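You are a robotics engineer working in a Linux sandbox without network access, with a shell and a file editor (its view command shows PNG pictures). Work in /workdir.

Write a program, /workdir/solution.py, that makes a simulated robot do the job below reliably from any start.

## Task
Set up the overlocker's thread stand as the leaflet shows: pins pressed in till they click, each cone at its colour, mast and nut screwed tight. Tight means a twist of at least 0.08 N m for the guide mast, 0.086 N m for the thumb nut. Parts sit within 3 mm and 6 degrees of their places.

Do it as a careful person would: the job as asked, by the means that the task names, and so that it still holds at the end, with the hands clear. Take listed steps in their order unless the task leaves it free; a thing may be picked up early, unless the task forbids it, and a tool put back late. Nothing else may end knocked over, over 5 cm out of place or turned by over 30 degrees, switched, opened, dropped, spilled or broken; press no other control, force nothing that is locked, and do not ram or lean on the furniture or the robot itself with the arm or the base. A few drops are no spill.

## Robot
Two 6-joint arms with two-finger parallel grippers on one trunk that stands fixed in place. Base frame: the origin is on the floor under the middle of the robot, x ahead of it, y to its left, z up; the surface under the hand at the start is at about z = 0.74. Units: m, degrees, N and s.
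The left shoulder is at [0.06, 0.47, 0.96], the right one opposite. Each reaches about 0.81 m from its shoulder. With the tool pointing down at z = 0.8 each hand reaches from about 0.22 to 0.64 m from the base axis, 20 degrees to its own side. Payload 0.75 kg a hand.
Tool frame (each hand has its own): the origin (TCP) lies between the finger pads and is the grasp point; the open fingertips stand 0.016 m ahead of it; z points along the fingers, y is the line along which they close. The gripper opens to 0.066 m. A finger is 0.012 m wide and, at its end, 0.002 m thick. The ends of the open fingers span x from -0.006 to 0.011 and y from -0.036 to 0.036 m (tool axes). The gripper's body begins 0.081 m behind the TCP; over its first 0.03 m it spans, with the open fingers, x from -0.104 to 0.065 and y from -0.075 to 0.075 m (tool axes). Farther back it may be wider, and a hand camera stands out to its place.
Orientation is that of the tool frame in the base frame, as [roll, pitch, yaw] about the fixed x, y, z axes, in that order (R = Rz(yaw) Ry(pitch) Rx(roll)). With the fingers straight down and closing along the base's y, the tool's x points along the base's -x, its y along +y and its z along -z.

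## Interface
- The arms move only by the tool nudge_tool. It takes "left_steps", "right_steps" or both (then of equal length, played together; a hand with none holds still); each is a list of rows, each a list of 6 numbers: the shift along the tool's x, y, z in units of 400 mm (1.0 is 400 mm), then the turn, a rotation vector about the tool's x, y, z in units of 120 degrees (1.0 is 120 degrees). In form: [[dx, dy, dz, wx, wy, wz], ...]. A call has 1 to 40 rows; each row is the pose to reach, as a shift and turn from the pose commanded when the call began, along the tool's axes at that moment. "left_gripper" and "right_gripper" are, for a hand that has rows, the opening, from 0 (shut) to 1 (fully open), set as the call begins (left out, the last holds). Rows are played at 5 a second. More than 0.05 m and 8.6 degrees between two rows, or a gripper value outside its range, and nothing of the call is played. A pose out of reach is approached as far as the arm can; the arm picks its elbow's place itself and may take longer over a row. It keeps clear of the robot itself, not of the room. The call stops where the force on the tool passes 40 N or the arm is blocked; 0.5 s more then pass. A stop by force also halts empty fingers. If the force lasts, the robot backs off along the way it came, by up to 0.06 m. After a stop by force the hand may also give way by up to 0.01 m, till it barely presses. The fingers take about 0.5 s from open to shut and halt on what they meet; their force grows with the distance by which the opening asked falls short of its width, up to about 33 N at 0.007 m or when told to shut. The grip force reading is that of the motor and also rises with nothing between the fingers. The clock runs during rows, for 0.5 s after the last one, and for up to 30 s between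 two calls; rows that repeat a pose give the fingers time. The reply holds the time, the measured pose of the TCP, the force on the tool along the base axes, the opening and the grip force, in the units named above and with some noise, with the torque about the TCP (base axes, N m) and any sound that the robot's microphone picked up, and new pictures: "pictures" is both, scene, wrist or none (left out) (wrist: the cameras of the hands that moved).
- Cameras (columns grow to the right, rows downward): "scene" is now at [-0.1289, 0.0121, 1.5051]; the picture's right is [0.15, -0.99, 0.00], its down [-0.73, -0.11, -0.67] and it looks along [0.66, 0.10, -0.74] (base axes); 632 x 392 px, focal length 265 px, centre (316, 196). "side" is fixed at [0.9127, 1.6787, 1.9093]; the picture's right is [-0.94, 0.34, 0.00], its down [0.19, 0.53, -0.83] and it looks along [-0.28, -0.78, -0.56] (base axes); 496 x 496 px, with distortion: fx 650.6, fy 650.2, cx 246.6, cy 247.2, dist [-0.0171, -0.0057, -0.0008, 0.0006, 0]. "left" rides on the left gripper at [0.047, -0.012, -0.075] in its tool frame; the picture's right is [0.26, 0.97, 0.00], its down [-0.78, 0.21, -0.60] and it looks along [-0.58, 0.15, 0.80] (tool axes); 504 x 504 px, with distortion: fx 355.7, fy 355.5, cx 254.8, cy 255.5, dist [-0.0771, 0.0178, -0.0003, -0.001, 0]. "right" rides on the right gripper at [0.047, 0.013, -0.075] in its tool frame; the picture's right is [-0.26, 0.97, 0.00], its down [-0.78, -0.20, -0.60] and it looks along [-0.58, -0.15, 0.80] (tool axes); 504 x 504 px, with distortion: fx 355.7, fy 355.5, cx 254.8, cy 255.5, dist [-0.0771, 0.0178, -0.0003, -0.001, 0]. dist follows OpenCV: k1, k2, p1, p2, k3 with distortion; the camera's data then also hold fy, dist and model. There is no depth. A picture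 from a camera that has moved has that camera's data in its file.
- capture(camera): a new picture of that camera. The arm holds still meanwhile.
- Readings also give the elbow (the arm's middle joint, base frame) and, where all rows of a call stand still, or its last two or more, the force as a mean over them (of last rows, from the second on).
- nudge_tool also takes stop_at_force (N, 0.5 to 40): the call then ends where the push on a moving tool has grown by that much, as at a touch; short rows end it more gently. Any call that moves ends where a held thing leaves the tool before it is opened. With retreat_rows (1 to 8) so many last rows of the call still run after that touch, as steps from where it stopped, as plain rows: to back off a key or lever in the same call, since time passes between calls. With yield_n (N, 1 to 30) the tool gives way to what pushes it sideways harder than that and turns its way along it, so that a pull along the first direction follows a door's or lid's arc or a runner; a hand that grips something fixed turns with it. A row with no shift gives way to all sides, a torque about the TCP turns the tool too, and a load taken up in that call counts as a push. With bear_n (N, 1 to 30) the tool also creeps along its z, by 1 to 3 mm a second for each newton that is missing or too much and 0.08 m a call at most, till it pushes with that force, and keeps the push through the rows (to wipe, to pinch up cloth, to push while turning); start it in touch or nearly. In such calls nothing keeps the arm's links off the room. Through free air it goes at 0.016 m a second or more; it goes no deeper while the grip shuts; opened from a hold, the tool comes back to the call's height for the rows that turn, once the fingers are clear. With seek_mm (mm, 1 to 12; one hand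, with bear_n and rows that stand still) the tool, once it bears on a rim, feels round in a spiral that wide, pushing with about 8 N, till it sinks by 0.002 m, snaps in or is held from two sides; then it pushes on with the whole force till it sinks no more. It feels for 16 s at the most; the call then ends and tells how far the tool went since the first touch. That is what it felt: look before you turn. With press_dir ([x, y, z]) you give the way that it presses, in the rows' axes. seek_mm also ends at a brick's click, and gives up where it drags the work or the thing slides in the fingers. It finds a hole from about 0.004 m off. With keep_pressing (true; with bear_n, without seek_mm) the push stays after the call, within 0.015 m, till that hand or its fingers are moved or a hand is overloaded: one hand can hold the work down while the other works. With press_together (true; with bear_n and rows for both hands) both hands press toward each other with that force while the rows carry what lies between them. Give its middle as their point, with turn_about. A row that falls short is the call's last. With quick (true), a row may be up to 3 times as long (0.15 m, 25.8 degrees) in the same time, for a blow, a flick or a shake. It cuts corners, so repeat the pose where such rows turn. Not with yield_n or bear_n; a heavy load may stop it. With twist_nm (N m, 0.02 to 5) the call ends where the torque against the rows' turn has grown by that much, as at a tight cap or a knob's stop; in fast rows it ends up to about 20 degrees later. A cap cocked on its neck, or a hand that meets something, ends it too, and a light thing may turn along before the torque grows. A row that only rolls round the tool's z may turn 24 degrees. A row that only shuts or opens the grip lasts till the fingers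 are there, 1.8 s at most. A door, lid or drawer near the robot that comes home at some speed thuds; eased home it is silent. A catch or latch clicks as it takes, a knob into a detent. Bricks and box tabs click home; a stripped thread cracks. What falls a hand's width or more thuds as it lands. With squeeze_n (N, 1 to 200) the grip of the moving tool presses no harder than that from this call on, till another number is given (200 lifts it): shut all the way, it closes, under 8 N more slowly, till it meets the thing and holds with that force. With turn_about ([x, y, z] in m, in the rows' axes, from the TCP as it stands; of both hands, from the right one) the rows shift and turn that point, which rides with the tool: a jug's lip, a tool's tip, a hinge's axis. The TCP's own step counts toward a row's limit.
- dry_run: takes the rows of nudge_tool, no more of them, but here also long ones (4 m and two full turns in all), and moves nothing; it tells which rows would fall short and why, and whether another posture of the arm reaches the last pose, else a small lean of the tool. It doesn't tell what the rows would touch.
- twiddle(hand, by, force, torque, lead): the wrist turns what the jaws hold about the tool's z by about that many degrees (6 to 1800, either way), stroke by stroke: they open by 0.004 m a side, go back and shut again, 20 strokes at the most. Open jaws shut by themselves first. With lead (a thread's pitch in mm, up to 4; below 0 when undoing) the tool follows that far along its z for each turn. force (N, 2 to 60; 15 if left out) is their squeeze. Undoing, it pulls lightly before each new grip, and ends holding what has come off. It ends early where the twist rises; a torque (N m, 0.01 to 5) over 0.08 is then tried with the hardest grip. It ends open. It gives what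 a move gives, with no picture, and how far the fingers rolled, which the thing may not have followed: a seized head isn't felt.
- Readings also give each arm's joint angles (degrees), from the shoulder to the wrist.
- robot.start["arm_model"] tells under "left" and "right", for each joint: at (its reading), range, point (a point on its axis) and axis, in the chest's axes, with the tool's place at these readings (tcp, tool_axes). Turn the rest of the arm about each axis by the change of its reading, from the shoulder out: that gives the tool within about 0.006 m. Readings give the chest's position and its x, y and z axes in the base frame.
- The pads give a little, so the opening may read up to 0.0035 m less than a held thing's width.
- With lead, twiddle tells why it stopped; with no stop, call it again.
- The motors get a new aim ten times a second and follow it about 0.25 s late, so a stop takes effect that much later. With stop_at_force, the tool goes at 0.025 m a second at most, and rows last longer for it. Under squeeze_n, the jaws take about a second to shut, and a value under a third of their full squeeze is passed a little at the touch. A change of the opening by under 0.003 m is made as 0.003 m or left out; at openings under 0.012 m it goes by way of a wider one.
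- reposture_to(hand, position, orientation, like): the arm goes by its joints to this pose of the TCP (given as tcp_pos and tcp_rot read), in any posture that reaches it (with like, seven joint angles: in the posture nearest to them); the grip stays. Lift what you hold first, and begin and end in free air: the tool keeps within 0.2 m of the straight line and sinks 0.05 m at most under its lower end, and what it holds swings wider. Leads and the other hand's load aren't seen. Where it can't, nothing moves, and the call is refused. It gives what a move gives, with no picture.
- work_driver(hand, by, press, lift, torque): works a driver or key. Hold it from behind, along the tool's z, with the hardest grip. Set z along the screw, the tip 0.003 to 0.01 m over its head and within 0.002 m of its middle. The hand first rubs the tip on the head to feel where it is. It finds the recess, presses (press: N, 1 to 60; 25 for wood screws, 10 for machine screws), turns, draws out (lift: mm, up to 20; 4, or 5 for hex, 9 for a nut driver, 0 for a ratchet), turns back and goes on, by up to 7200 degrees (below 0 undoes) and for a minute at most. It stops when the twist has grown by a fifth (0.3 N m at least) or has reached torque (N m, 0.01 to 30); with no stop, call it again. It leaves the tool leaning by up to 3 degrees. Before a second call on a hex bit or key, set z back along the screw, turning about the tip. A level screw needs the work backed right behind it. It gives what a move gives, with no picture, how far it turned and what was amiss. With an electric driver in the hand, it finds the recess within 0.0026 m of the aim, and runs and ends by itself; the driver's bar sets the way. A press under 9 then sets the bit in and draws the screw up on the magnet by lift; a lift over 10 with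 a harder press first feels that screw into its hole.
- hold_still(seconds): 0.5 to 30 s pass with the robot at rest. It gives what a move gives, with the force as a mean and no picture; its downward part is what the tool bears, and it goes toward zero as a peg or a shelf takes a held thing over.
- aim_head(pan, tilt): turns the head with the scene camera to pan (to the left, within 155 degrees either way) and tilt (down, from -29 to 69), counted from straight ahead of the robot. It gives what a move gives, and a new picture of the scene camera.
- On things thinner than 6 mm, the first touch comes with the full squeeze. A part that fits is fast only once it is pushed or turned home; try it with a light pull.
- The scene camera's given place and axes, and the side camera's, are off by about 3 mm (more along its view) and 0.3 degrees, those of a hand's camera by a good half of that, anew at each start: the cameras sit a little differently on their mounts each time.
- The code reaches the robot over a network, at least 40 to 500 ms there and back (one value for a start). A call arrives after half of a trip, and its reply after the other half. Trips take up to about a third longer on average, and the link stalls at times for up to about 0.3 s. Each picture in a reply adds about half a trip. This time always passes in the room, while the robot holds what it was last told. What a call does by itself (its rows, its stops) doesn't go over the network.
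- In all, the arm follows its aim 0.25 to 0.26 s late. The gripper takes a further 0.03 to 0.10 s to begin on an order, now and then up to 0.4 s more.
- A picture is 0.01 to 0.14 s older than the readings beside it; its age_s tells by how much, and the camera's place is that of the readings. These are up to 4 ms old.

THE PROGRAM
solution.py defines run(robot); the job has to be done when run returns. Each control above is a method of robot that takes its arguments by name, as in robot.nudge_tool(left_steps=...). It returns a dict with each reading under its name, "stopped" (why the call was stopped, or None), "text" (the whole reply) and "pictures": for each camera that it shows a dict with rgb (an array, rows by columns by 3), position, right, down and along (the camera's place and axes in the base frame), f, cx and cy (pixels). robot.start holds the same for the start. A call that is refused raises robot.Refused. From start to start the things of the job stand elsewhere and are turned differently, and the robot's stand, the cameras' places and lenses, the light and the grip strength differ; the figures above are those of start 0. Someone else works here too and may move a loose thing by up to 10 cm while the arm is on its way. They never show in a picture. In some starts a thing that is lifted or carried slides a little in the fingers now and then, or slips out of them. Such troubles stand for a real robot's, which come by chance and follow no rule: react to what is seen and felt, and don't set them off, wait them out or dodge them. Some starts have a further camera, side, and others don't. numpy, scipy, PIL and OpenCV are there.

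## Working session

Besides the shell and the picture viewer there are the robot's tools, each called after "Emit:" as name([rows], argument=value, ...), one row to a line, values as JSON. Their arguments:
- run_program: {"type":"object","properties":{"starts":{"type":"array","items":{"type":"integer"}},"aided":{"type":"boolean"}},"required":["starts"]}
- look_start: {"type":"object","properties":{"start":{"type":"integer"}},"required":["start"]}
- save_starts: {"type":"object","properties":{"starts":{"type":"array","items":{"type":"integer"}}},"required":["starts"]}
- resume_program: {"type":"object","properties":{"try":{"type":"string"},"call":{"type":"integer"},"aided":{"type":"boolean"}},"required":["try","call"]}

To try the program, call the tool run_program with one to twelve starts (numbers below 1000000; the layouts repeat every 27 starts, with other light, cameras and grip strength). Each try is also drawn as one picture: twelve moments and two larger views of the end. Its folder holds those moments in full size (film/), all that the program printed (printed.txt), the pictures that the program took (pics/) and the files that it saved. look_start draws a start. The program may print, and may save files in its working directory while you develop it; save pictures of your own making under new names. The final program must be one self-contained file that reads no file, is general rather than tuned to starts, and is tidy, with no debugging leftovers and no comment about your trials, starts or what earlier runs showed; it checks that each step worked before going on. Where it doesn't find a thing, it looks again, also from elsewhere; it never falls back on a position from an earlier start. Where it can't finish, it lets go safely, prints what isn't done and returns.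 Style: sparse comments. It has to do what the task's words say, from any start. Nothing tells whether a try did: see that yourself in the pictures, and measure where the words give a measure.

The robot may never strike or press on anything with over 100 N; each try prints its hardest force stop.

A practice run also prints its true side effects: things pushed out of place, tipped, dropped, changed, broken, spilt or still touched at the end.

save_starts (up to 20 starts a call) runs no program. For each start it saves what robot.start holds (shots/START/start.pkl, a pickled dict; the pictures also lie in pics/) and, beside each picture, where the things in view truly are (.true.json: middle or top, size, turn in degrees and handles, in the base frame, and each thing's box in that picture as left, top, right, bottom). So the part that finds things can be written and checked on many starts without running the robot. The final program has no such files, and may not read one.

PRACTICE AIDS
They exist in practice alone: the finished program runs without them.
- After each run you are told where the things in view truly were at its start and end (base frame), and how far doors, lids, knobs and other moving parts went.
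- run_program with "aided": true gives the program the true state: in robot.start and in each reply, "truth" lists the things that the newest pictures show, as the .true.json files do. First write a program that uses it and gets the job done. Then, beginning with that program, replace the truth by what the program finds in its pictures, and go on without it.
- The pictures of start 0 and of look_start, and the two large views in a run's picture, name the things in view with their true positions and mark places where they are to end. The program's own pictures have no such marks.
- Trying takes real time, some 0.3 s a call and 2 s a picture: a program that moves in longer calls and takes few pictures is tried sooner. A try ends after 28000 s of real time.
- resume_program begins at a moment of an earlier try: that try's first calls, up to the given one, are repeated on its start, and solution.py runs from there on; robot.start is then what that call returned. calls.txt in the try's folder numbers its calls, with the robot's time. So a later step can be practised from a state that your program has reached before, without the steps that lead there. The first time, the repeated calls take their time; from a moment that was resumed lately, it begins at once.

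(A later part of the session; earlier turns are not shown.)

```bash
cd /workdir && cat src/i_handle.py
```

```text
# ---------------------------------------------------------------- picking and placing

LOOSE = 4


class Handler(Room):
    """Picks parts up and sets them down."""

    def choose(self, part, target, arms=None):
        """The cheapest way to take a part to a target pose: cost, arm and grip."""
        how, best = HANDLING[part.kind], (np.inf, None, None)
        for arm in arms or self.arms:
            here, there = self.space(arm, touch=[part], alone=True), self.space(arm, without=[part], alone=True)
            for cost, grip in sorted(grips(part.kind), key=first):
                if cost < best[0]:
                    extra, tool = best_turn(here, part.kind, grip, part.pose, how.lift)
                    if target and cost + extra < best[0]:
                        extra += best_turn(there, part.kind, grip, target, how.drop + 0.02)[0]
                    if cost + extra < best[0]:
                        best = cost + extra, arm, part.pose.inv() @ tool
        return best

    def post(self, arm, points, other=None, opening=OPEN, without=(), pitch=45 * RAD, distance=0.19):
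        """Takes a hand to where its camera sees the points well. Returns whether there is such a place."""
        screens = np.vstack([self.balls(*without), self.other_balls(arm)])
        pose = self.space(arm).viewpoint(points, distance, opening, screens, other, pitch)
        if pose:
            self.move(arm, pose, opening)
        return bool(pose)

    def post_watcher(self, arm, point, across):
        """Lets the other hand watch a point that the arm works at, across the line from an eye. Returns that hand, or None."""
        near = [p for p in self.parts if p is arm.held or p.kind == "guide" or norm((p.pose.p - point)[:2]) < 0.012]
        points, watcher = point + np.outer([-0.005, 0.005, 0.015], UP), self.other(arm)
        return watcher if self.post(watcher, points, across, OPEN, [self.base, *near], 30 * RAD) else None

    def grasp(self, arm, part, grip, squeeze):
        """Looks at a part from near by, and shuts the fingers on it."""
        how, views = HANDLING[part.kind], []
        ready = grip.moved(-grip.axis * APPROACH)
        self.go_home(self.other(arm))
        if part.kind in (*RODS, "guide") or part.fallen:
            points = part.pose(np.linspace(grip(PAD), grip(PAD) - UP * min(0.04, how.height), 3))
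            if self.post(arm, points, (part.pose @ ready)(arm.mount.p), OPEN, [part], 35 * RAD):
                views.append(self.look(arm))
        self.move(arm, part.pose @ ready, how.opening)
        views.append(self.look(arm))
        fit = locate(part, views, 0.01)
        note("pick", part, arm.name, "tilt", round(np.arccos(-grip.axis[2] * 0.99999) / RAD), fit and (fit.count, round(fit.share, 2), part.pose.to(fit.pose)[:3] * 1e3, against(self, part, fit.pose)), part.colour and share_of(views, part.colour, part.pose(np.outer([0.02, 0.035, 0.05], UP))))  #D
        keep(self, "pick", part, views, fit)  #D
        if not fit or fit.share < 0.45 or not part.has_colour(views):
            raise Trouble(f"the {part} is not where it was")
        part.pose = fit.pose
        tool = part.pose @ grip
        if part.lying:
            tool.p[2] += max(TABLE + 0.001 - tool(FINGER)[:, 2].min(), 0)
        self.close_in(arm, tool)
        if squeeze == LOOSE and part.kind == "pin":
            self.pinch(arm, part.width(how.neck))
        else:
            self.grip(arm, 0, 15 if squeeze == LOOSE else 7, squeeze_n=squeeze)
        note("  gripped", arm.opening, self.reply[arm.name + "_grasp_force"], (arm.pose()(PAD) - tool(PAD)) * 1e3)  #D
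        if abs(arm.opening + 0.001 - part.width(grip(PAD)[2])) > 0.004:
            self.release(arm, how.opening)
            raise Trouble(f"the {part} is not in the fingers")
        arm.held, arm.hold = part, arm.pose().inv() @ part.pose
        arm.hold.p[1] -= arm.hold(grip(PAD))[1]

    def pinch(self, arm, width):
        """The squeeze limit does not act on thin things, so the opening that just holds one is felt for."""
        for short in np.arange(0.0004, 0.003, 0.0005):
            self.grip(arm, width + 0.005, 2, squeeze_n=200)
            self.grip(arm, width - short, 4)
            note("    pinch", round(short * 1e3, 1), arm.opening, self.reply[arm.name + "_grasp_force"])  #D
            if self.reply[arm.name + "_grasp_force"] > 2:
                break

    def pick(self, arm, part, grip):
        how = HANDLING[part.kind]
        self.grasp(arm, part, grip, how.squeeze)
        self.line(arm, arm.pose().moved((part.pose.axis if part.kind in RODS else UP) * how.lift), 0.008)

    def stand_up(self, part):
        """Takes a lying part near its top, so loosely that it swings upright as it is lifted, and stands it on the table."""
        how, options = HANDLING[part.kind], []
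        point, heading = part.pose(UP * how.neck), np.arctan2(part.pose.axis[1], part.pose.axis[0])
        point[2] = max(point[2] - 0.1 * part.width(how.neck), TABLE + 0.0055)
        for arm in self.arms:
            space = self.space(arm, touch=[part], alone=True)
            for way, tilt, cant, share in product((0, np.pi), range(-48, 49, 8), range(-30, 31, 10), (0, 0.5, 1)):
                R = tool_axes(heading + way, tilt * RAD)
                tool = Pose(point, turn(part.pose.axis * cant * RAD) @ R) @ Pose(-PAD)
                top = Pose(point + share * (part.pose.p - point) + UP * (how.neck + 0.02), R) @ Pose(-PAD)
                cost = space.cost([tool, tool @ Pose(-UP * APPROACH), top], how.opening)
                unseen = part.kind in RODS and R[:, 0] @ part.pose.axis > 0
                options.append((cost + (tilt / 30) ** 2 + (cant / 15) ** 2 + abs(share - 0.5) + 3 * unseen, arm, tool, top))
        cost, arm, tool, top = min(options, key=first)
        note("stand up", part, round(cost, 1), arm.name, round(np.arccos(-tool.axis[2] * 0.99999) / RAD), round(np.arcsin(tool.R[2, 1]) / RAD))  #D
        if cost == np.inf or part.pose.lean > 130 * RAD:
            raise Trouble(f"the fallen {part} can't be taken up")
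        self.grasp(arm, part, part.pose.inv() @ tool, LOOSE)
        if self.line(arm, top, 0.005):
            self.line(arm, top, 0.005)
        self.grip(arm, 0, 7, squeeze_n=how.squeeze)
        part.pose = Pose(arm.pose()(PAD) - UP * how.neck)
        arm.hold = arm.pose().inv() @ part.pose
        watcher = self.other(arm)
        posted = self.post(watcher, part.pose(np.outer([0, 0.3, 0.6], UP) * how.neck), arm.camera().p, OPEN, [part], 25 * RAD, 0.25)
        if self.measure_hold(arm, self.look_both(arm, watcher if posted else None)).share < 0.4:
            raise Trouble(f"the {part} is not to be seen in the fingers")
        self.put_away(arm)

    def close_in(self, arm, tool, point=PAD):
        for back in (0.022, 0.009):
            self.line(arm, tool.moved(-tool.axis * back), 0.008)
        if self.creep(arm, point, tool(point), tool.axis) < -0.004:
            self.line(arm, tool.moved(-tool.axis * APPROACH))
            raise Trouble("something is in the fingers' way")

    def release(self, arm, opening):
        arm.held = None
        self.grip(arm, opening, 3)
        tool = arm.pose()
        self.line(arm, tool.moved(-tool.axis * APPROACH))

    def glance(self, eye, arm, kind):
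        """A hand's view of the arm's work, shifted so that it sees the seat for a kind of part in its known place."""
        view = self.look(eye)
        if eye is not arm:
            side = np.sign(arm.pose().inv()(eye.camera().p)[1])
            view = view.without(arm.pose()((FINGER[:12] + [0, arm.opening / 2, 0]) * [1, side, 1]), 0.001)
        model = {"guide": mast_model, "nut": stud_model}.get(kind)
        pose = self.base.pose @ Pose(STUD) if model else self.base.pose
        clear = view.without(arm.held.balls()[:, :3], 0.004) if arm.held and kind != "guide" else view
        fit = Fit(model or self.unhidden(self.base), [clear], pose, np.r_[[0.0015] * 3, [0.001] * 3], (6, 3, 2.5))
        note("    anchor", view.arm.name, fit.count, round(fit.share, 2), (fit.pose.p - pose.p) * 1e3)  #D
        if fit.count > 12 and fit.share > 0.3:
            eye.drift = pose @ fit.pose.inv()
        if eye.drift:
            view.pose, view.anchored = eye.drift @ view.pose, True
        return view

    def peek(self, arm):
        """The hand steps aside to see past the part that it holds. Returns the views that it gets."""
        tool, space, load = arm.pose(), self.space(arm), arm.held.balls(arm.hold)
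        sides = [tool.moved(tool.R @ [-0.012, y, 0] * [1, 1, 0] + UP * 0.005) for y in (-0.045, 0.045)]
        cost, side = min([(space.cost([side], arm.opening) + max(0.01 - space.gap(arm.solve(side), arm.opening, load), 0) * 1e3, side)
                          for side in sides if arm.solve(side) is not None], key=first, default=(np.inf, None))
        note("  peek", round(cost, 1))  #D
        if cost > 20:
            return []
        self.line(arm, side)
        view = self.glance(arm, arm, arm.held.kind).without(arm.held.balls()[:, :3], 0.005)
        self.line(arm, tool)
        return [view]

    def look_both(self, arm, watcher, kind=None):
        return [self.glance(eye, arm, kind) for eye in (arm, watcher) if eye]

    def measure_hold(self, arm, views):
        """Finds how the held part lies in the fingers: it may have slid, or swung about their closing line."""
        part, tool = arm.held, arm.pose()
        pivot = tool.R[:, 1]
        about, step = swing(part.pose, tool(PAD), pivot), 0.001 / max(HANDLING[part.kind].height, 0.04)
        changes = lattice((about, 8 * step, step), (slide(unit(cross(pivot, UP))), 0.003, 0.001), (Z, 0.008, 0.002), (slide(pivot), 0.002, 0.001))

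        def fitted(guess):
            return Fit(part.model, views, search(part.model, views, guess, changes)[0], np.r_[[0.003] * 3, [0.05] * 3], (4, 3, 2.5))

        fit = fitted(part.pose)
        if fit.share < 0.5:
            note("  held?", fit.count, round(fit.share, 2))  #D
            guesses = [Pose(tool(PAD), turn(pivot * a)) @ Pose(-tool(PAD)) @ part.pose for a in np.arange(-96, 97, 4) * RAD]
            found = [search(part.model, views, guess, lattice((swing(guess, tool(PAD), pivot), 2 * RAD, step), (slide(guess.axis), 0.024, 0.003),
                                                              (slide(cross(pivot, guess.axis)), 0.004, 0.002))) for guess in guesses]
            wide = fitted(max(found, key=lambda f: f[1])[0])
            fit = wide if wide.share > max(0.45, 1.3 * fit.share) and wide.count > fit.count else fit
        note("  held", fit.count, round(fit.share, 2), part.pose.to(fit.pose)[:3] * 1e3, part.pose.to(fit.pose)[3:] / RAD, against(self, part, fit.pose))  #D
        keep(self, "held", part, views, fit)  #D
        if fit.share > 0.35:
            part.pose, arm.hold = fit.pose, tool.inv() @ fit.pose
        return fit

    def measure_lean(self, arm, pin, views):
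        """A pin has some play in its hole."""
        views = [view.without(arm.held.balls()[:, :3], 0.005) for view in views] + self.peek(arm)
        model, leans = pin.above(0.016), lattice((ROLL, 0.05, 0.008), (PITCH, 0.05, 0.008))
        upright = Pose(pin.pose.p, self.base.pose.R)
        fit = Fit(model, views, search(model, views, upright, leans)[0], np.r_[[0.0003] * 3, [0.03] * 3], (3, 2.5))
        note("  lean", fit.count, round(fit.share, 2), fit.doubt[3:5] / RAD, upright.to(fit.pose)[3:5] / RAD, against(self, pin, fit.pose))  #D
        keep(self, "lean", pin, views, fit)  #D
        if fit.count <= 12:
            raise Trouble("the pin is not to be seen")
        return fit.pose

    def bring(self, arm, target, height):
        """Carries the held part to a height over the target, and returns the target turned to suit the hand."""
        kind = arm.held.kind
        cost, tool = best_turn(self.space(arm, alone=True), kind, arm.hold.inv(), target, height)
        if cost == np.inf:
            raise Trouble(f"the {arm.held} can't be brought to its place")
        self.move(arm, tool.moved(UP * height))
        return tool @ arm.hold

    def thread(self, arm, seat, pin=None):
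        """Lowers the held part into or over its place, far enough to be guided by it.

        Returns the seat's pose and the hand that has watched."""
        part, kind, how = arm.held, arm.held.kind, HANDLING[arm.held.kind]
        target = self.bring(arm, self.base.pose @ seat, how.drop + 0.022)
        entry, tries = target.moved(UP * how.drop), 0
        watcher = self.post_watcher(arm, entry.p, arm.camera().p)

        def over(height):
            self.line(arm, entry.moved(UP * height) @ arm.hold.inv(), 0.008)

        for _ in range(8):
            views = self.look_both(arm, watcher, kind)
            if watcher and not any(view.anchored for view in views):
                raise Trouble(f"the place of the {part} is not where it was")
            self.measure_hold(arm, views)
            if part.pose.lean > 15 * RAD:
                raise Trouble(f"the {part} has swung in the fingers")
            if part.pose.lean > 4 * RAD:
                over(0.022)
                continue
            if pin:
                entry.p = self.measure_lean(arm, pin, views)(UP * 0.09)
            elif kind == "guide" and not views[0].anchored:
                self.peek(arm)
            over(0.01)
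            views = self.look_both(arm, watcher, kind)
            blind = kind == "mast" or kind == "pin" and not shown(views[0], part.pose.p)
            if watcher and (blind or tries) and self.post_watcher(arm, entry.p, views[1].pose.p):
                views.append(self.glance(watcher, arm, kind))
                if blind and level(views[1].pose.p - entry.p) @ level(views[2].pose.p - entry.p) < 0.8:
                    del views[0]
            self.measure_hold(arm, views)
            if part.pose.lean < 2.5 * RAD:
                if self.enter(arm, watcher, entry.p + rz(2.4 * tries) @ [0.0013 * (tries > 1), 0, 0]):
                    return target, watcher
                tries += 1
            self.line(arm, arm.pose().moved(UP * (entry.p[2] + 0.022 - part.pose.p[2])), 0.008)
        raise Trouble(f"the {part} won't go into its place")

    def enter(self, arm, watcher, entry):
        """Feels whether the held part's foot gets past the entry, then looks that it has not just given way in the fingers."""
        part = arm.held
        depth = self.creep(arm, arm.hold.p, entry, -UP, 0.004)
        note("  try", (part.pose.p - entry) * 1e3, arm.force)  #D
        if not 0.0027 < depth < 0.009:
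            return False
        if part.kind in ("pin", "cone"):
            return True
        self.shift(arm, UP * (depth - min(HANDLING[part.kind].drop - 0.005, 0.009)), 3)
        self.measure_hold(arm, self.look_both(arm, watcher, part.kind))
        note("  in", (part.pose.p - entry) * 1e3, arm.force)  #D
        return entry[2] - part.pose.p[2] > 0.0035

    def lower(self, arm, target):
        """Lowers the held part to the target."""
        self.line(arm, arm.pose().moved(target.p + UP * 0.009 - arm.held.pose.p), 0.006, learn=False)
        self.creep(arm, arm.hold.p, target.p + UP * 0.001, -UP)
        note("  down", (arm.held.pose.p - target.p) * 1e3, arm.force)  #D

    def plan_aside(self, part, target, keep_off=False):
        """The best free spot on the table from which a part can be taken to the target: cost, arm, grip and spot."""
        home, best = part.pose, (np.inf, None, None, None)
        for yaw in target.yaw + np.array([0, -0.8, 0.8]) if part.kind == "guide" else [home.yaw]:
            points, room = self.spots(part, yaw, keep_off)
            rough = (np.maximum(0.04 - room, 0) / 0.012) ** 2
            for place in home.p, target.p:
                shoulder = min((arm.shoulder for arm in self.arms), key=lambda shoulder: norm(shoulder - place))
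                rough += (np.maximum(abs(norm((points - shoulder)[:, :2]) - 0.44) - 0.1, 0) / 0.06) ** 2
            for _ in range(20):
                if rough.min(initial=np.inf) < best[0]:
                    k = np.argmin(rough)
                    spot = Pose(points[k], rz(yaw))
                    cost, arm, grip = self.choose(part, spot)
                    part.pose = spot
                    cost += 0.5 * rough[k] + self.choose(part, target)[0]
                    part.pose, best = home, min(best, (cost, arm, grip, spot), key=first)
                    rough[norm(points - spot.p) < 0.04] = np.inf
        return best

    def set_aside(self, part, cost, arm, grip, spot):
        note("aside", part, round(cost, 1), arm and arm.name, spot and spot.p)  #D
        if cost == np.inf:
            raise Trouble(f"there is no free spot for the {part}")
        self.pick(arm, part, grip)
        self.put_down(arm, spot)

    def put_down(self, arm, spot):
        part = arm.held
        spot = self.bring(arm, spot, 0.025)
        watcher = self.post_watcher(arm, spot.p + UP * 0.02, arm.camera().p) if part.kind in RODS else None
        for height in (0.016, 0.008) if watcher else (0.008,):
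            self.measure_hold(arm, self.look_both(arm, watcher) if watcher else [self.look(arm)])
            self.line(arm, spot.moved(UP * height) @ arm.hold.inv(), 0.008)
        self.creep(arm, arm.hold.p, spot.p + UP * 0.001, -UP)
        self.release(arm, HANDLING[part.kind].opening)
        part.pose = flat(*part.pose.p[:2], part.pose.yaw)

    def put_away(self, arm):
        """Stands the held part on the nearest spot that is free and handy."""
        part, options = arm.held, []
        space, (points, room) = self.space(arm, alone=True), self.spots(part, part.pose.yaw)
        rough = 10 * norm(points - part.pose.p) + (np.maximum(0.05 - room, 0) / 0.015) ** 2
        if part.kind in RODS:
            rough += 30 * np.maximum(norm(points - self.other(arm).shoulder) - 0.85, 0)
        for k in np.argsort(rough)[:400:8]:
            spot = Pose(points[k], rz(part.pose.yaw))
            options.append((rough[k] + best_turn(space, part.kind, arm.hold.inv(), spot, 0.025)[0], spot))
        cost, spot = min(options, key=first, default=(np.inf, None))
        note("put away", part, round(cost, 1), spot and spot.p)  #D
        if cost == np.inf:
            raise Trouble(f"there is no free spot for the {part}")
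        self.go_home(self.other(arm))
        self.put_down(arm, spot)

    def drag(self, goal):
        """Pulls the base by its stud toward a point, if possible along the line on which the fingers close."""
        start, best = self.base.pose(STUD + UP * 0.008), (np.inf, None, None, None)
        shift = (goal - start) * [1, 1, 0]
        for arm in self.arms:
            space = self.space(arm, touch=[self.base], alone=True)
            for share, skew, tilt in product((1, 0.6, 0.3), range(-90, 91, 15), range(-30, 51, 5)):
                tool = Pose(start, tool_axes(arm.heading(start) + skew * RAD, tilt * RAD)) @ Pose(-PAD)
                cost = pull_cost(arm, start, shift * share) + (tilt / 35) ** 2 - 3 * (tool.R[:, 1] @ unit(shift)) ** 2 + 15 - 12 * share
                if cost < best[0]:
                    poses = [tool.moved(-tool.axis * APPROACH)] + [tool.moved(shift * share * k) for k in np.linspace(0, 1.05, 5)]
                    best = min(best, (cost + space.cost(poses, 0.03), arm, tool, shift * share), key=first)
        cost, arm, tool, shift = best
        note("drag", round(cost, 1), arm and arm.name, shift, tool and round(np.arccos(-tool.axis[2] * 0.9999) / RAD))  #D
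        if cost == np.inf:
            raise Trouble("the base's stud is out of reach")
        self.go_home(self.other(arm))
        self.move(arm, tool.moved(-tool.axis * APPROACH), 0.03)
        if not self.base_in_place(self.look(arm)):
            raise Trouble("the base is not where it was")
        self.close_in(arm, tool)
        self.grip(arm, 0, 6, squeeze_n=200)
        tool = arm.pose()
        self.haul(arm, shift)
        self.set_base(dragged(self.base.pose, (arm.pose().p - tool.p) * [1, 1, 0])[-1])
        self.relax(arm)
        self.release(arm, 0.03)

    def haul(self, arm, shift):
        """Draws the hand in steadily, with the soft waist led ahead as far as keeps the hand on its line."""
        tool, way, q = arm.pose(), unit(shift), arm.q
        across, n = cross(way, UP), int(norm(shift) / 0.009) + 1
        lead = -4.2 * RAD * arm.side * (way @ rz(arm.heading(tool.p))[:, 1])
        for shares in np.linspace(0, 1, 8 * n + 1)[1:].reshape(n, 8):
            path = [arm.solve(tool.moved((shift + 0.009 * way) * share - 0.004 * UP), q) for share in shares]
            if any(q is None for q in path) or self.play({arm: [q - arm.lag(q, 0) + lead * np.eye(6)[0] for q in path]}):
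                break
            q, off = path[-1], (arm.pose().p - tool.p) @ across
            note("    haul", round((arm.pose().p - tool.p) @ way * 1e3), round(off * 1e3), round(lead / RAD, 1), arm.force, arm.opening)  #D
            if abs(off) > 0.015 or arm.opening < 0.003:
                break
            lead = np.clip(lead + 1.2 * arm.side * off, -4.6 * RAD, 4.6 * RAD)

    def relax(self, arm):
        self.play({arm: [arm.q - arm.lag(arm.q, 0)] * 2})
```

```bash
cd /workdir && cat src/j_job.py; cat st.sh oo.sh
```

```text
# ---------------------------------------------------------------- the job

# Height of the grip, width there, opening, squeeze and twist for screwing. The mast must be the tighter one.
SCREWS = {"mast": (0.1975, 0.021, 0.036, 60, 0.15), "nut": (0.015, 0.03, 0.046, 13, 0.12)}
# How much the guide's droop lessens while the nut comes down on it by one turn.
DROOP_PER_TURN = 2.6 * RAD
# The guide's turn against the base: what is set before the nut takes it along, and what may be left.
LEAD, ASKEW = 1.2 * RAD, 4.2 * RAD


class Job(Handler):
    checked = False

    def shift_base(self):
        """Clears the way and pulls the base to where the arms can work on it from above."""
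        for _ in range(6):
            poses, in_way = self.plan_shift()
            note("shift", round(remoteness(self.base.pose, self.arms), 1), poses and round(remoteness(poses[-1], self.arms), 1), [str(p) for p in in_way], self.reply["clock"])  #D
            if not poses or remoteness(self.base.pose, self.arms) < remoteness(poses[-1], self.arms) + 1.5:
                break
            lane = np.min([off_base(pose, GRID) for pose in poses], 0) < 0.012
            for part in in_way:
                seat = SEATS[part.kind][COLOURS.index(part.colour) if part.colour else 0]
                self.set_aside(part, *self.plan_aside(part, poses[-1] @ seat, lane))
            self.drag(poses[-1](STUD))
            self.find_base()
        self.base.fast = True

    def fetch(self, kind):
        """Picks up a part for the open seat that is hardest to serve. Returns the arm that holds it."""
        options = []
        for slot, seat in enumerate(SEATS[kind]):
            if slot not in self.seated(kind):
                parts = self.loose(kind, COLOURS[slot] if kind == "cone" else None)
                if not parts:
                    raise Trouble(f"a {kind} is not to be seen")
                options.append(min([(*self.choose(part, self.base.pose @ seat), part, slot, parts) for part in parts], key=first))
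        cost, arm, grip, part, slot, parts = max(options, key=first)
        note("fetch", kind, slot, [round(float(cost), 1)], self.reply["clock"])  #D
        if cost > 5 and kind not in ("mast", "pin"):
            target = self.base.pose @ SEATS[kind][slot]
            handy = min(parts, key=lambda p: self.choose(p, None)[0] + 10 * norm(p.pose.p - target.p))
            plan = self.plan_aside(handy, target)
            if plan[0] + 3 < cost:
                self.set_aside(part := handy, *plan)
                cost, arm, grip = self.choose(part, target)
                note("fetch", kind, slot, [round(float(cost), 1)], self.reply["clock"])  #D
        if cost == np.inf:
            raise Trouble(f"no {kind} can be taken to its place")
        self.pick(arm, part, grip)
        part.slot = slot
        return arm

    def mount(self, kind):
        arm = next((arm for arm in self.arms if arm.held), None) or self.fetch(kind)
        part, slot = arm.held, arm.held.slot
        seat = SEATS[kind][slot]
        target, watcher = self.thread(arm, seat, self.seated("pin")[slot] if kind == "holder" else None)
        if kind == "pin":
            part.fast = self.press(arm, arm.hold(UP * HANDLING[kind].height), target.p, 21)
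        elif kind not in SCREWS:
            self.lower(arm, target)
        self.release(arm, HANDLING[kind].opening)
        if not self.sitting(part.put(self.base, slot), self.look_both(arm, watcher, kind)):
            part.seat, part.fast = None, False
            raise Trouble(f"the {part} has not stayed in its place")
        note("  left", part, against(self, part, part.pose))  #D

    def press(self, arm, point, hole, limit):
        """Bears down harder and harder, with a point of the tool steered over the hole. Returns whether something clicked."""
        tool, snaps, lead = arm.pose(), self.snaps, np.zeros(3)
        for force in np.arange(3, 42, 2.5):
            lead[:2] = np.clip(lead[:2] + 0.7 * (hole - arm.pose()(point))[:2], -0.012, 0.012)
            q = arm.solve(tool.moved(lead), arm.q)
            if q is None or self.play({arm: [q - arm.lag(q, arm.way) + arm.give(q, -UP * force)] * 3}):
                break
            note("  press", force, (arm.pose()(point) - np.r_[hole[:2], tool(point)[2]]) * 1e3, lead[:2] * 1e3, arm.force)  #D
            if self.snaps > snaps or tool.p[2] - arm.pose().p[2] > 0.013 or arm.force[2] > limit:
                break
        self.relax(arm)
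        return self.snaps > snaps

    def tamp(self, pin):
        """Presses a pin home from above with the fingertips, when it is too tight for the pads' friction."""
        top, options = pin.pose(UP * 0.09), []
        for arm in self.arms:
            space = self.space(arm, touch=[pin], alone=True)
            for skew, tilt in product(range(-90, 91, 15), range(0, 51, 5)):
                tip = np.array([0.004 + min(tilt, 10) * 0.0003, 0, 0.0158])
                tool = Pose(top, tool_axes(arm.heading(top) + skew * RAD, tilt * RAD)) @ Pose(-tip)
                options.append((space.cost([tool, tool.moved(UP * 0.025)], 0.004) + (tilt / 15) ** 2, arm, tool, tip))
        cost, arm, tool, tip = min(options, key=first)
        note("tamp", round(cost, 1), arm.name, round(np.arccos(-tool.axis[2] * 0.9999) / RAD))  #D
        if cost == np.inf:
            raise Trouble("the pin is out of reach")
        self.go_home(self.other(arm))
        self.move(arm, tool.moved(UP * 0.025), 0.002)
        fit = self.sitting(pin, self.look_both(arm, self.post_watcher(arm, top - UP * 0.02, arm.camera().p)))
        if not fit:
            raise Trouble("the pin is not in its hole")
        seen = fit.pose(UP * 0.09)
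        seen[:2] += 0.3 * (top - seen)[:2]
        self.line(arm, tool.moved(seen - top + UP * 0.012), 0.008)
        self.creep(arm, tip, seen + UP * 0.001, -UP)
        pin.fast = self.press(arm, tip, top, 31) or abs(arm.pose()(tip)[2] - top[2]) < 0.0012
        note("  tamped", (arm.pose()(tip) - top) * 1e3, pin.fast)  #D
        self.line(arm, arm.pose().moved(UP * 0.03))
        if not pin.fast:
            raise Trouble("the pin has not clicked")

    def screw(self, part, angle):
        """Turns a part in strokes of the upright hand. It is fast once the twist has stopped two strokes running."""
        height, width, opening, squeeze, twist = SCREWS[part.kind]
        point = part.pose.p + UP * height
        arm = min(self.arms, key=lambda a: norm((point - a.shoulder)[:2]))
        tilt = np.clip((norm((point - arm.shoulder)[:2]) - 0.495) / WRIST, 0, 8 * RAD)
        tool = Pose(point, tool_axes(arm.heading(point), tilt)) @ Pose(-PAD * [0, 1, 1])
        pivot, stops, there = PAD * [0, 1, 1], 0, True
        self.go_home(self.other(arm))
        self.move(arm, tool.moved(UP * 0.022), OPEN, [part])
        while there and stops < 2 and (abs(angle) > RAD or stops):
            swing = 24 * RAD if stops else np.clip(angle / 2, -150 * RAD, 150 * RAD)
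            self.roll(arm, -swing, 24 * RAD, **{arm.name + "_gripper": opening / OPEN})
            miss = arm.pose()(pivot) - point
            if norm(miss[:2]) > 0.002 or not -0.006 < miss[2] < 0.002:
                self.close_in(arm, tool @ Pose(R=rz(-swing)), pivot)
            self.grip(arm, 0, 7, squeeze_n=squeeze if swing > 0 else 200)
            there = abs(arm.opening + 0.001 - width) < 0.004
            if there:
                stopped = self.roll(arm, swing, (4 if stops else 10) * RAD, **({"twist_nm": twist} if swing > 0 else {}))
                stops = stops + 1 if "torque grew" in self.reply["text"] else 0
                squeeze += 5 * (stopped and not stops)
                angle = max(angle - 2 * swing, 0)
            note("  stroke", round(swing / RAD), miss * 1e3, arm.opening, self.reply[arm.name + "_moment"][2], round(-arm.side * arm.q[5] / RAD), (arm.pose()(pivot) - point) * 1e3, stops)  #D
            self.grip(arm, opening, 2)
            stops and self.look(arm) and note("    ", against(self, part, part.pose), [(t["name"][-4:], t["yaw"], t["tilt"]) for t in self.robot.truth if t["name"] in ("guide mast", "thumb nut", "thread guide")])  #D
        part.fast = stops == 2
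        self.line(arm, arm.pose().moved(UP * 0.02))
        self.grip(arm, OPEN, 1)
        if not there:
            raise Trouble(f"the {part} is not on its thread")

    def tighten(self, part):
        self.screw(part, 16 * np.pi)
        if not part.fast:
            raise Trouble(f"the {part} does not get tight")

    def sight_guide(self, guide):
        """Looks how far the guide is turned against the base, and how far it droops."""
        points = guide.pose([[x, BAR, GUIDE_TOP] for x in (-0.03, 0, 0.03)])
        others = [p for p in self.parts if p.kind in ("guide", "nut", "mast")]
        for arm in sorted(self.arms, key=lambda arm: norm(arm.shoulder - guide.pose.p)):
            self.go_home(self.other(arm))
            if self.post(arm, points, None, OPEN, others, 55 * RAD, 0.24):
                fit = self.fit_guide(guide, [self.look(arm)])
                angle = wrap(fit.pose.yaw - self.base.pose.yaw)
                note("  askew", fit.count, round(fit.share, 2), round(angle / RAD, 1), fit.doubt[3:] / RAD, against(self, guide, fit.pose))  #D
                if fit.share > 0.5:
                    return angle, fit.pose.lean
        raise Trouble("the guide is not to be seen")

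    def square(self, guide, nut):
        """The nut takes the guide along as it comes down on it, so the guide is set straight just before it is clamped."""
        for _ in range(12):
            askew, droop = self.sight_guide(guide)
            if droop > 2.2 * RAD:
                self.screw(nut, 2 * np.pi * (min(droop, DROOP.lean) / DROOP_PER_TURN - 0.5))
            elif abs(askew) < ASKEW if nut.fast else abs(askew - LEAD) < 1.5 * RAD:
                guide.fast = True
                return
            elif nut.fast:
                self.screw(nut, -150 * RAD)
            else:
                self.swing_guide(guide)
        raise Trouble("the guide stays askew")

    def swing_guide(self, guide):
        """The fingers go astride the guide's bar and lead it over the cones."""
        target, options = self.base.pose @ SEATS["guide"][0] @ Pose(R=rz(LEAD)), []
        angle = wrap(target.yaw - guide.pose.yaw)
        poses = [guide.pose.moved(0, UP * a) for a in np.linspace(0, np.clip(angle, -0.8, 0.8), 4)]
        for arm in self.arms:
            space = self.space(arm, touch=[guide], alone=True)
            for x, heading, tilt in product((-0.09, -0.06, -0.03, 0.03, 0.06, 0.09), (0, np.pi), range(-30, 56, 10)):
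                grip = Pose((x, BAR, 0.004), tool_axes(heading, tilt * RAD)) @ Pose(-PAD)
                tools = [pose @ grip @ Pose(-UP * back) for pose in poses[::3] for back in (APPROACH, 0)]
                options.append((space.cost(tools, 0.036) + (tilt / 40) ** 2 + 0.06 / abs(x), arm, grip))
        cost, arm, grip = min(options, key=first)
        note("swing", round(cost, 1), arm.name, grip(PAD), round(np.arccos(-grip.axis[2] * 0.9999) / RAD))  #D
        if cost == np.inf:
            raise Trouble("the guide is out of reach")
        self.go_home(self.other(arm))
        self.move(arm, guide.pose @ grip @ Pose(-UP * APPROACH), 0.036)
        self.close_in(arm, guide.pose @ grip)
        self.grip(arm, 0.017, 3, squeeze_n=5)
        for pose in poses[1:]:
            self.line(arm, pose @ grip, 0.004, learn=False)
        for _ in range(6):
            miss = (pose @ grip)(PAD) - arm.pose()(PAD)
            note("    lead", miss * 1e3, round(miss @ pose.R[:, 1] * 1e3, 1), arm.force, arm.opening)  #D
            if abs(miss @ pose.R[:, 1]) < 0.0007:
                break
            self.shift(arm, 0.8 * miss)
        guide.seat, guide.pose = self.base.pose.inv() @ pose, pose
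        self.relax(arm)
        self.release(arm, 0.036)

    def inspect(self):
        """A last look at the whole stand. What is amiss becomes an open step again."""
        guide = self.seated("guide")[0]
        guide.fast = self.checked = abs(self.sight_guide(guide)[0]) < ASKEW
        if not guide.fast:
            raise Trouble("the guide is askew")

    def roll(self, arm, angle, step, **options):
        """Rolls the hand about its own axis to an angle of the last joint."""
        by = angle + arm.side * arm.q[5]
        n = int(abs(by) / step) + 1
        return self.send({arm: [arm.aim @ Pose(R=rz(by * min(k / n, 1))) for k in range(1, n + 2)]}, **options)

    def next_step(self):
        """What is to be done next, as words and as a call; None when all is done."""
        if self.clear is None:
            return "find the parts", self.first_look
        for part in self.loose():
            if part.lying and len(self.free_arms()) == 2:
                return f"stand the {part} up", partial(self.stand_up, part)
        if not self.base.fast:
            return "bring the base into reach", self.shift_base
        for kind, seats in SEATS.items():
            seated = self.seated(kind)
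            for part in seated.values():
                if kind == "pin" and not part.fast:
                    return f"press pin {len(seated)} home", partial(self.tamp, part)
            if len(seated) < len(seats):
                return f"put {kind} {len(seated) + 1} of {len(seats)} in its place", partial(self.mount, kind)
            if kind == "nut" and not self.seated("guide")[0].fast:
                return "set the guide straight", partial(self.square, self.seated("guide")[0], seated[0])
            if kind in SCREWS and not seated[0].fast:
                return f"screw the {kind} tight", partial(self.tighten, seated[0])
        return None if self.checked else ("check the stand", self.inspect)

    def recover(self):
        """Gets the hands free and finds everything anew."""
        for arm in self.arms:
            if arm.held and (arm.held.kind not in RODS or arm.held.fallen):
                self.put_away(arm)
        if self.clear is not None:
            self.look_round()

    def leave(self):
        """Sets down what is still held, and takes the hands away."""
        for action in [partial(self.put_away, arm) for arm in self.arms if arm.held] + [self.rise] * 2:
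            try:
                action()
            except (Trouble, self.robot.Refused) as trouble:
                print(f"On leaving: {trouble}.")


def run(robot):
    job, failures, upset = Job(robot), Counter(), False
    while step := job.next_step():
        words, action = step
        try:
            (job.recover if upset else action)()
            upset = False
        except (Trouble, robot.Refused) as trouble:
            print(f"Trying to {words}: {trouble}.")
            for arm in job.arms:
                arm.failed.append(arm.pose())
            upset = True
            failures[words] += 1
            if failures[words] > 7:
                print(f"Not done: {words}, and all that follows.")
                break
    job.leave()
#!/bin/bash
# st.sh run : one block per start: troubles, verdict
for d in /workdir/runs/$1*; do echo "== $(basename $d) $(grep -c '^CHECKPOINT' $d/out.txt 2>/dev/null) ck; last: $(grep '^CHECKPOINT' $d/out.txt | tail -1)"; sed "s/stops so far: [0-9]*\(, the hardest at [0-9]* N\)\?\( | \)\?//; s/; the commanded.*//" $d/out.txt | grep -v "HEARD [0-9]* *$" | grep -h "^TROUBLE\|^GIVEUP\|^DONE\|^JUDGE\|Error\|^Refused\|HEARD" | grep -v "heard: snap$" | sed 's/ | stops so far.*//' | awk '!(/HEARD/ && /twist|torque/)' | cut -c1-${2:-230} | head -${3:-14}; done
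#!/bin/bash
# oo.sh run [width] [extra grep-out] : out.txt without creep lines
/workdir/o.sh $1 600 | sed 's/stops so far: [0-9]*\(, the hardest at [0-9]* N\)\?\( | \)\?//; s/; the commanded pose is now the measured one//; s/ (the readings are from after the stop)//' | grep -v "creep\|kept\|HEARD [0-9]* *\$${3:+\|$3}" | sed 's/np.float64//g; s/array//g' | cut -c1-${2:-200}
```

```bash
cd /workdir && cat tools/simall.sh; cat tools/sim.py | head -80; cp -r src bak/src_044; (bash tools/simall.sh > /tmp/simall.txt 2>&1 &)
```

```text
export OMP_NUM_THREADS=1 OPENBLAS_NUM_THREADS=1; cd /workdir
python3 tools/sim.py 0 1 2 3 4 5 6 7 8 9 10 11 12 13 > /tmp/s1.txt 2>&1 &
python3 tools/sim.py 14 15 16 17 18 19 20 21 22 23 24 25 26 > /tmp/s2.txt 2>&1; wait; cat /tmp/s1.txt /tmp/s2.txt
"""kinematic dry run of the whole job: sim.py layouts.."""
import sys; sys.path.insert(0,'/workdir/tools')
from rooms import *
class F:
    def __init__(s,p): s.pose=p; s.share=1; s.count=99
LOG=[]
def nt(*a):
    if a[0] in('fetch','aside','drag','shift','swing'): LOG.append(a)
off.note=nt; off.keep=lambda *a:None; off.against=lambda *a:''; off.locate=lambda part,*a,**k:F(part.pose)
off.Part.has_colour=lambda *a:True; off.share_of=lambda *a:1
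_shown=off.shown; off.shown=lambda v,p:True
off.Arm.lag=lambda s,q,w:np.zeros(6); off.Arm.give=lambda s,q,f:np.zeros(6)
class Dry(Job):
    def upd(s):
        for a in s.arms:
            if a.held: a.held.pose=a.pose()@a.hold
    def play(s,commands,**o):
        for a,c in commands.items():
            a.q=c[-1].copy(); s.reply['clock']+=len(c)*.2+.7
            if a.name+'_gripper' in o: a.opening=o[a.name+'_gripper']*OPEN
            s.maxq=max(s.maxq,max(q[2] for q in c))
        s.upd()
    def follow(s,paths,learn=True,rest=3,**o): return s.play(paths,**o)
    def shift(s,arm,by,rows=2):
        q=arm.solve(arm.pose().moved(by),arm.q)
        if q is None: raise Trouble('reach in shift')
        s.play({arm:[q]})
    def grip(s,arm,width,wait=4,**o): arm.opening=width or s.width
    def look(s,arm): return None
    def sitting(s,part,views): return F(part.pose)
    def glance(s,eye,arm,kind):
        v=types.SimpleNamespace(anchored=not(eye is arm and kind in('mast','guide')),pose=eye.camera()); return v
    def post_watcher(s,arm,point,across):
        w=super().post_watcher(arm,point,across)
        if not w: s.blind.append(arm.held.kind)
        else: LOG.append(('w',round(np.arccos(level(point-across)@level(point-w.camera().p))/RAD),round(norm(point-w.camera().p)*100)))
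        return w
    def measure_hold(s,arm,*a): return F(arm.held.pose)
    def measure_lean(s,arm,pin,views): return pin.pose
    def base_in_place(s,v): return True
    def find_base(s): s.rise()
    def grasp(s,arm,part,grip,sq): s.width=part.width(grip(PAD)[2]); LOG.append(('pick',arm.name[0],round(np.arccos(-grip.axis[2]*.9999)/RAD))); super().grasp(arm,part,grip,sq)
    def drag(s,g): s.width=.006; super().drag(g)
    def press(s,*a): return True
    def haul(s,arm,shift): s.play({arm:[arm.solve(arm.pose().moved(shift),arm.q)]})
    def roll(s,arm,angle,step,**o): arm.q[5]=-arm.side*angle; s.reply['text']='snap torque grew'; return True
def go(n):
    J=room(n); J.__class__=Dry; J.reply={'clock':0,'text':'snap','stopped':None,'left_moment':[0,0,1],'right_moment':[0,0,1],'left_grasp_force':0,'right_grasp_force':0}; J.maxq=0; J.blind=[]; J.aside=False
    class Rb: truth=[]
    J.robot=Rb
    for a in J.arms: a.opening=OPEN; a.held=None
    LOG.clear(); err=''; t=time.time()
    try: whole(J)
    except Trouble as e: err='!! '+str(e)+' @'+'/'.join(f.name for f in traceback.extract_tb(e.__traceback__)[2:])
    out=[]
    for l in LOG:
        if l[0]=='fetch': out.append(f'{l[1][0]}{min(l[3]):.0f}')
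        elif l[0]=='pick': out[-1]+=f'{l[1]}{l[2]}'
        elif l[0]=='w': out[-1]+=f'/{l[1]}' if out[-1][0] in 'mpgn' or not 50<l[1]<130 else ''
        elif l[0]=='swing': out.append(f'S{l[1]:.0f}{l[2][0]}{l[4]}')
        elif l[0]=='aside': out.append(f'A{l[1].kind[0]}{l[2]:.0f}')
        elif l[0]=='drag': out.append(f'D{l[1]:.0f}{l[2] and l[2][0]}{norm(l[3] if l[3] is not None else [0])*100:.0f}cm')
    P=J.base.pose
    print(n,'%.2f/%.2f'%tuple(norm((P(STUD)-a.shoulder)[:2]) for a in J.arms),' '.join(out),J.blind or '',err,'%.0fs'%(time.time()-t),flush=True)
    return J
def whole(J):
    J.shift_base()
    for kind,seats in SEATS.items():
        for _ in seats: J.mount(kind)
        if kind in SCREWS: J.width=SCREWS[kind][1]; J.tighten(J.seated(kind)[0])
    g=J.seated('guide')[0]; g.seat=SEATS['guide'][0]@Pose(R=rz(-.55)); J.set_base(J.base.pose)
    pts=g.pose([[x, BAR, GUIDE_TOP] for x in (-0.03, 0, 0.03)]); arm=min(J.arms,key=lambda arm: norm(arm.shoulder - g.pose.p)); J.go_home(J.other(arm))
    if not J.post(arm, pts, None, OPEN, [p for p in J.parts if p.kind in ("guide", "nut", "mast")], 55 * RAD, 0.24): J.blind.append('look')
    J.swing_guide(g)
    J.rise()
if __name__=='__main__':
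    for n in sys.argv[1:]: go(int(n))
```

Emit:
resume_program(try="043_start21", call=259, aided=true)

```text
start 21: the program ran to its end; ended at 680 s after 80 calls; force stops 0; side effects: none; picture: runs/045_start21/film.png
truly, at the start (base frame, m): stand base middle [0.428, -0.06, 0.756], turned -90.0 degrees; cone holder middle [0.293, -0.035, 0.757], turned 84.0 degrees; overlock cone middle [0.499, -0.456, 0.792], turned -91.0 degrees; cone holder middle [0.548, 0.053, 0.757], turned 38.0 degrees; overlock cone middle [0.351, -0.266, 0.792], turned 150.0 degrees; cone holder middle [0.55, -0.073, 0.757], turned -105.0 degrees; overlock cone middle [0.478, -0.353, 0.792], turned 136.0 degrees; cone holder middle [0.595, -0.185, 0.757], turned -161.0 degrees; overlock cone middle [0.634, -0.363, 0.792], turned 103.0 degrees; thread guide middle [0.329, 0.298, 0.756], turned -51.0 degrees; spool pin middle [0.504, 0.329, 0.791], turned -66.0 degrees; spool pin middle [0.52, 0.292, 0.791], turned -66.0 degrees; spool pin middle [0.536, 0.255, 0.791], turned -66.0 degrees; spool pin middle [0.553, 0.219, 0.791], turned -66.0 degrees; guide mast middle [0.572, 0.175, 0.858], turned -66.0 degrees; thumb nut middle [0.242, -0.261, 0.75], turned 12.0 degrees
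truly, at the end (base frame, m): stand base middle [0.287, -0.052, 0.756], turned -89.0 degrees; cone holder middle [0.271, 0.163, 0.757], turned 94.0 degrees; overlock cone middle [0.499, -0.456, 0.792], turned -91.0 degrees; cone holder middle [0.377, -0.004, 0.757], turned 7.0 degrees; overlock cone middle [0.351, -0.266, 0.792], turned 150.0 degrees; cone holder middle [0.55, -0.073, 0.757], turned -105.0 degrees; overlock cone middle [0.458, -0.179, 0.792], turned 146.0 degrees; cone holder middle [0.595, -0.185, 0.757], turned -161.0 degrees; overlock cone middle [0.468, -0.375, 0.765], turned 119.0 degrees; thread guide middle [0.325, 0.236, 0.749], turned -57.0 degrees; spool pin middle [0.434, 0.234, 0.744], turned -40.0 degrees; spool pin middle [0.441, 0.229, 0.785], turned -90.0 degrees; spool pin middle [0.536, 0.255, 0.791], turned -66.0 degrees; spool pin middle [0.552, 0.219, 0.791], turned -66.0 degrees; guide mast middle [0.651, 0.181, 0.751], turned 159.0 degrees; thumb nut middle [0.273, -0.187, 0.768], turned -33.0 degrees
```

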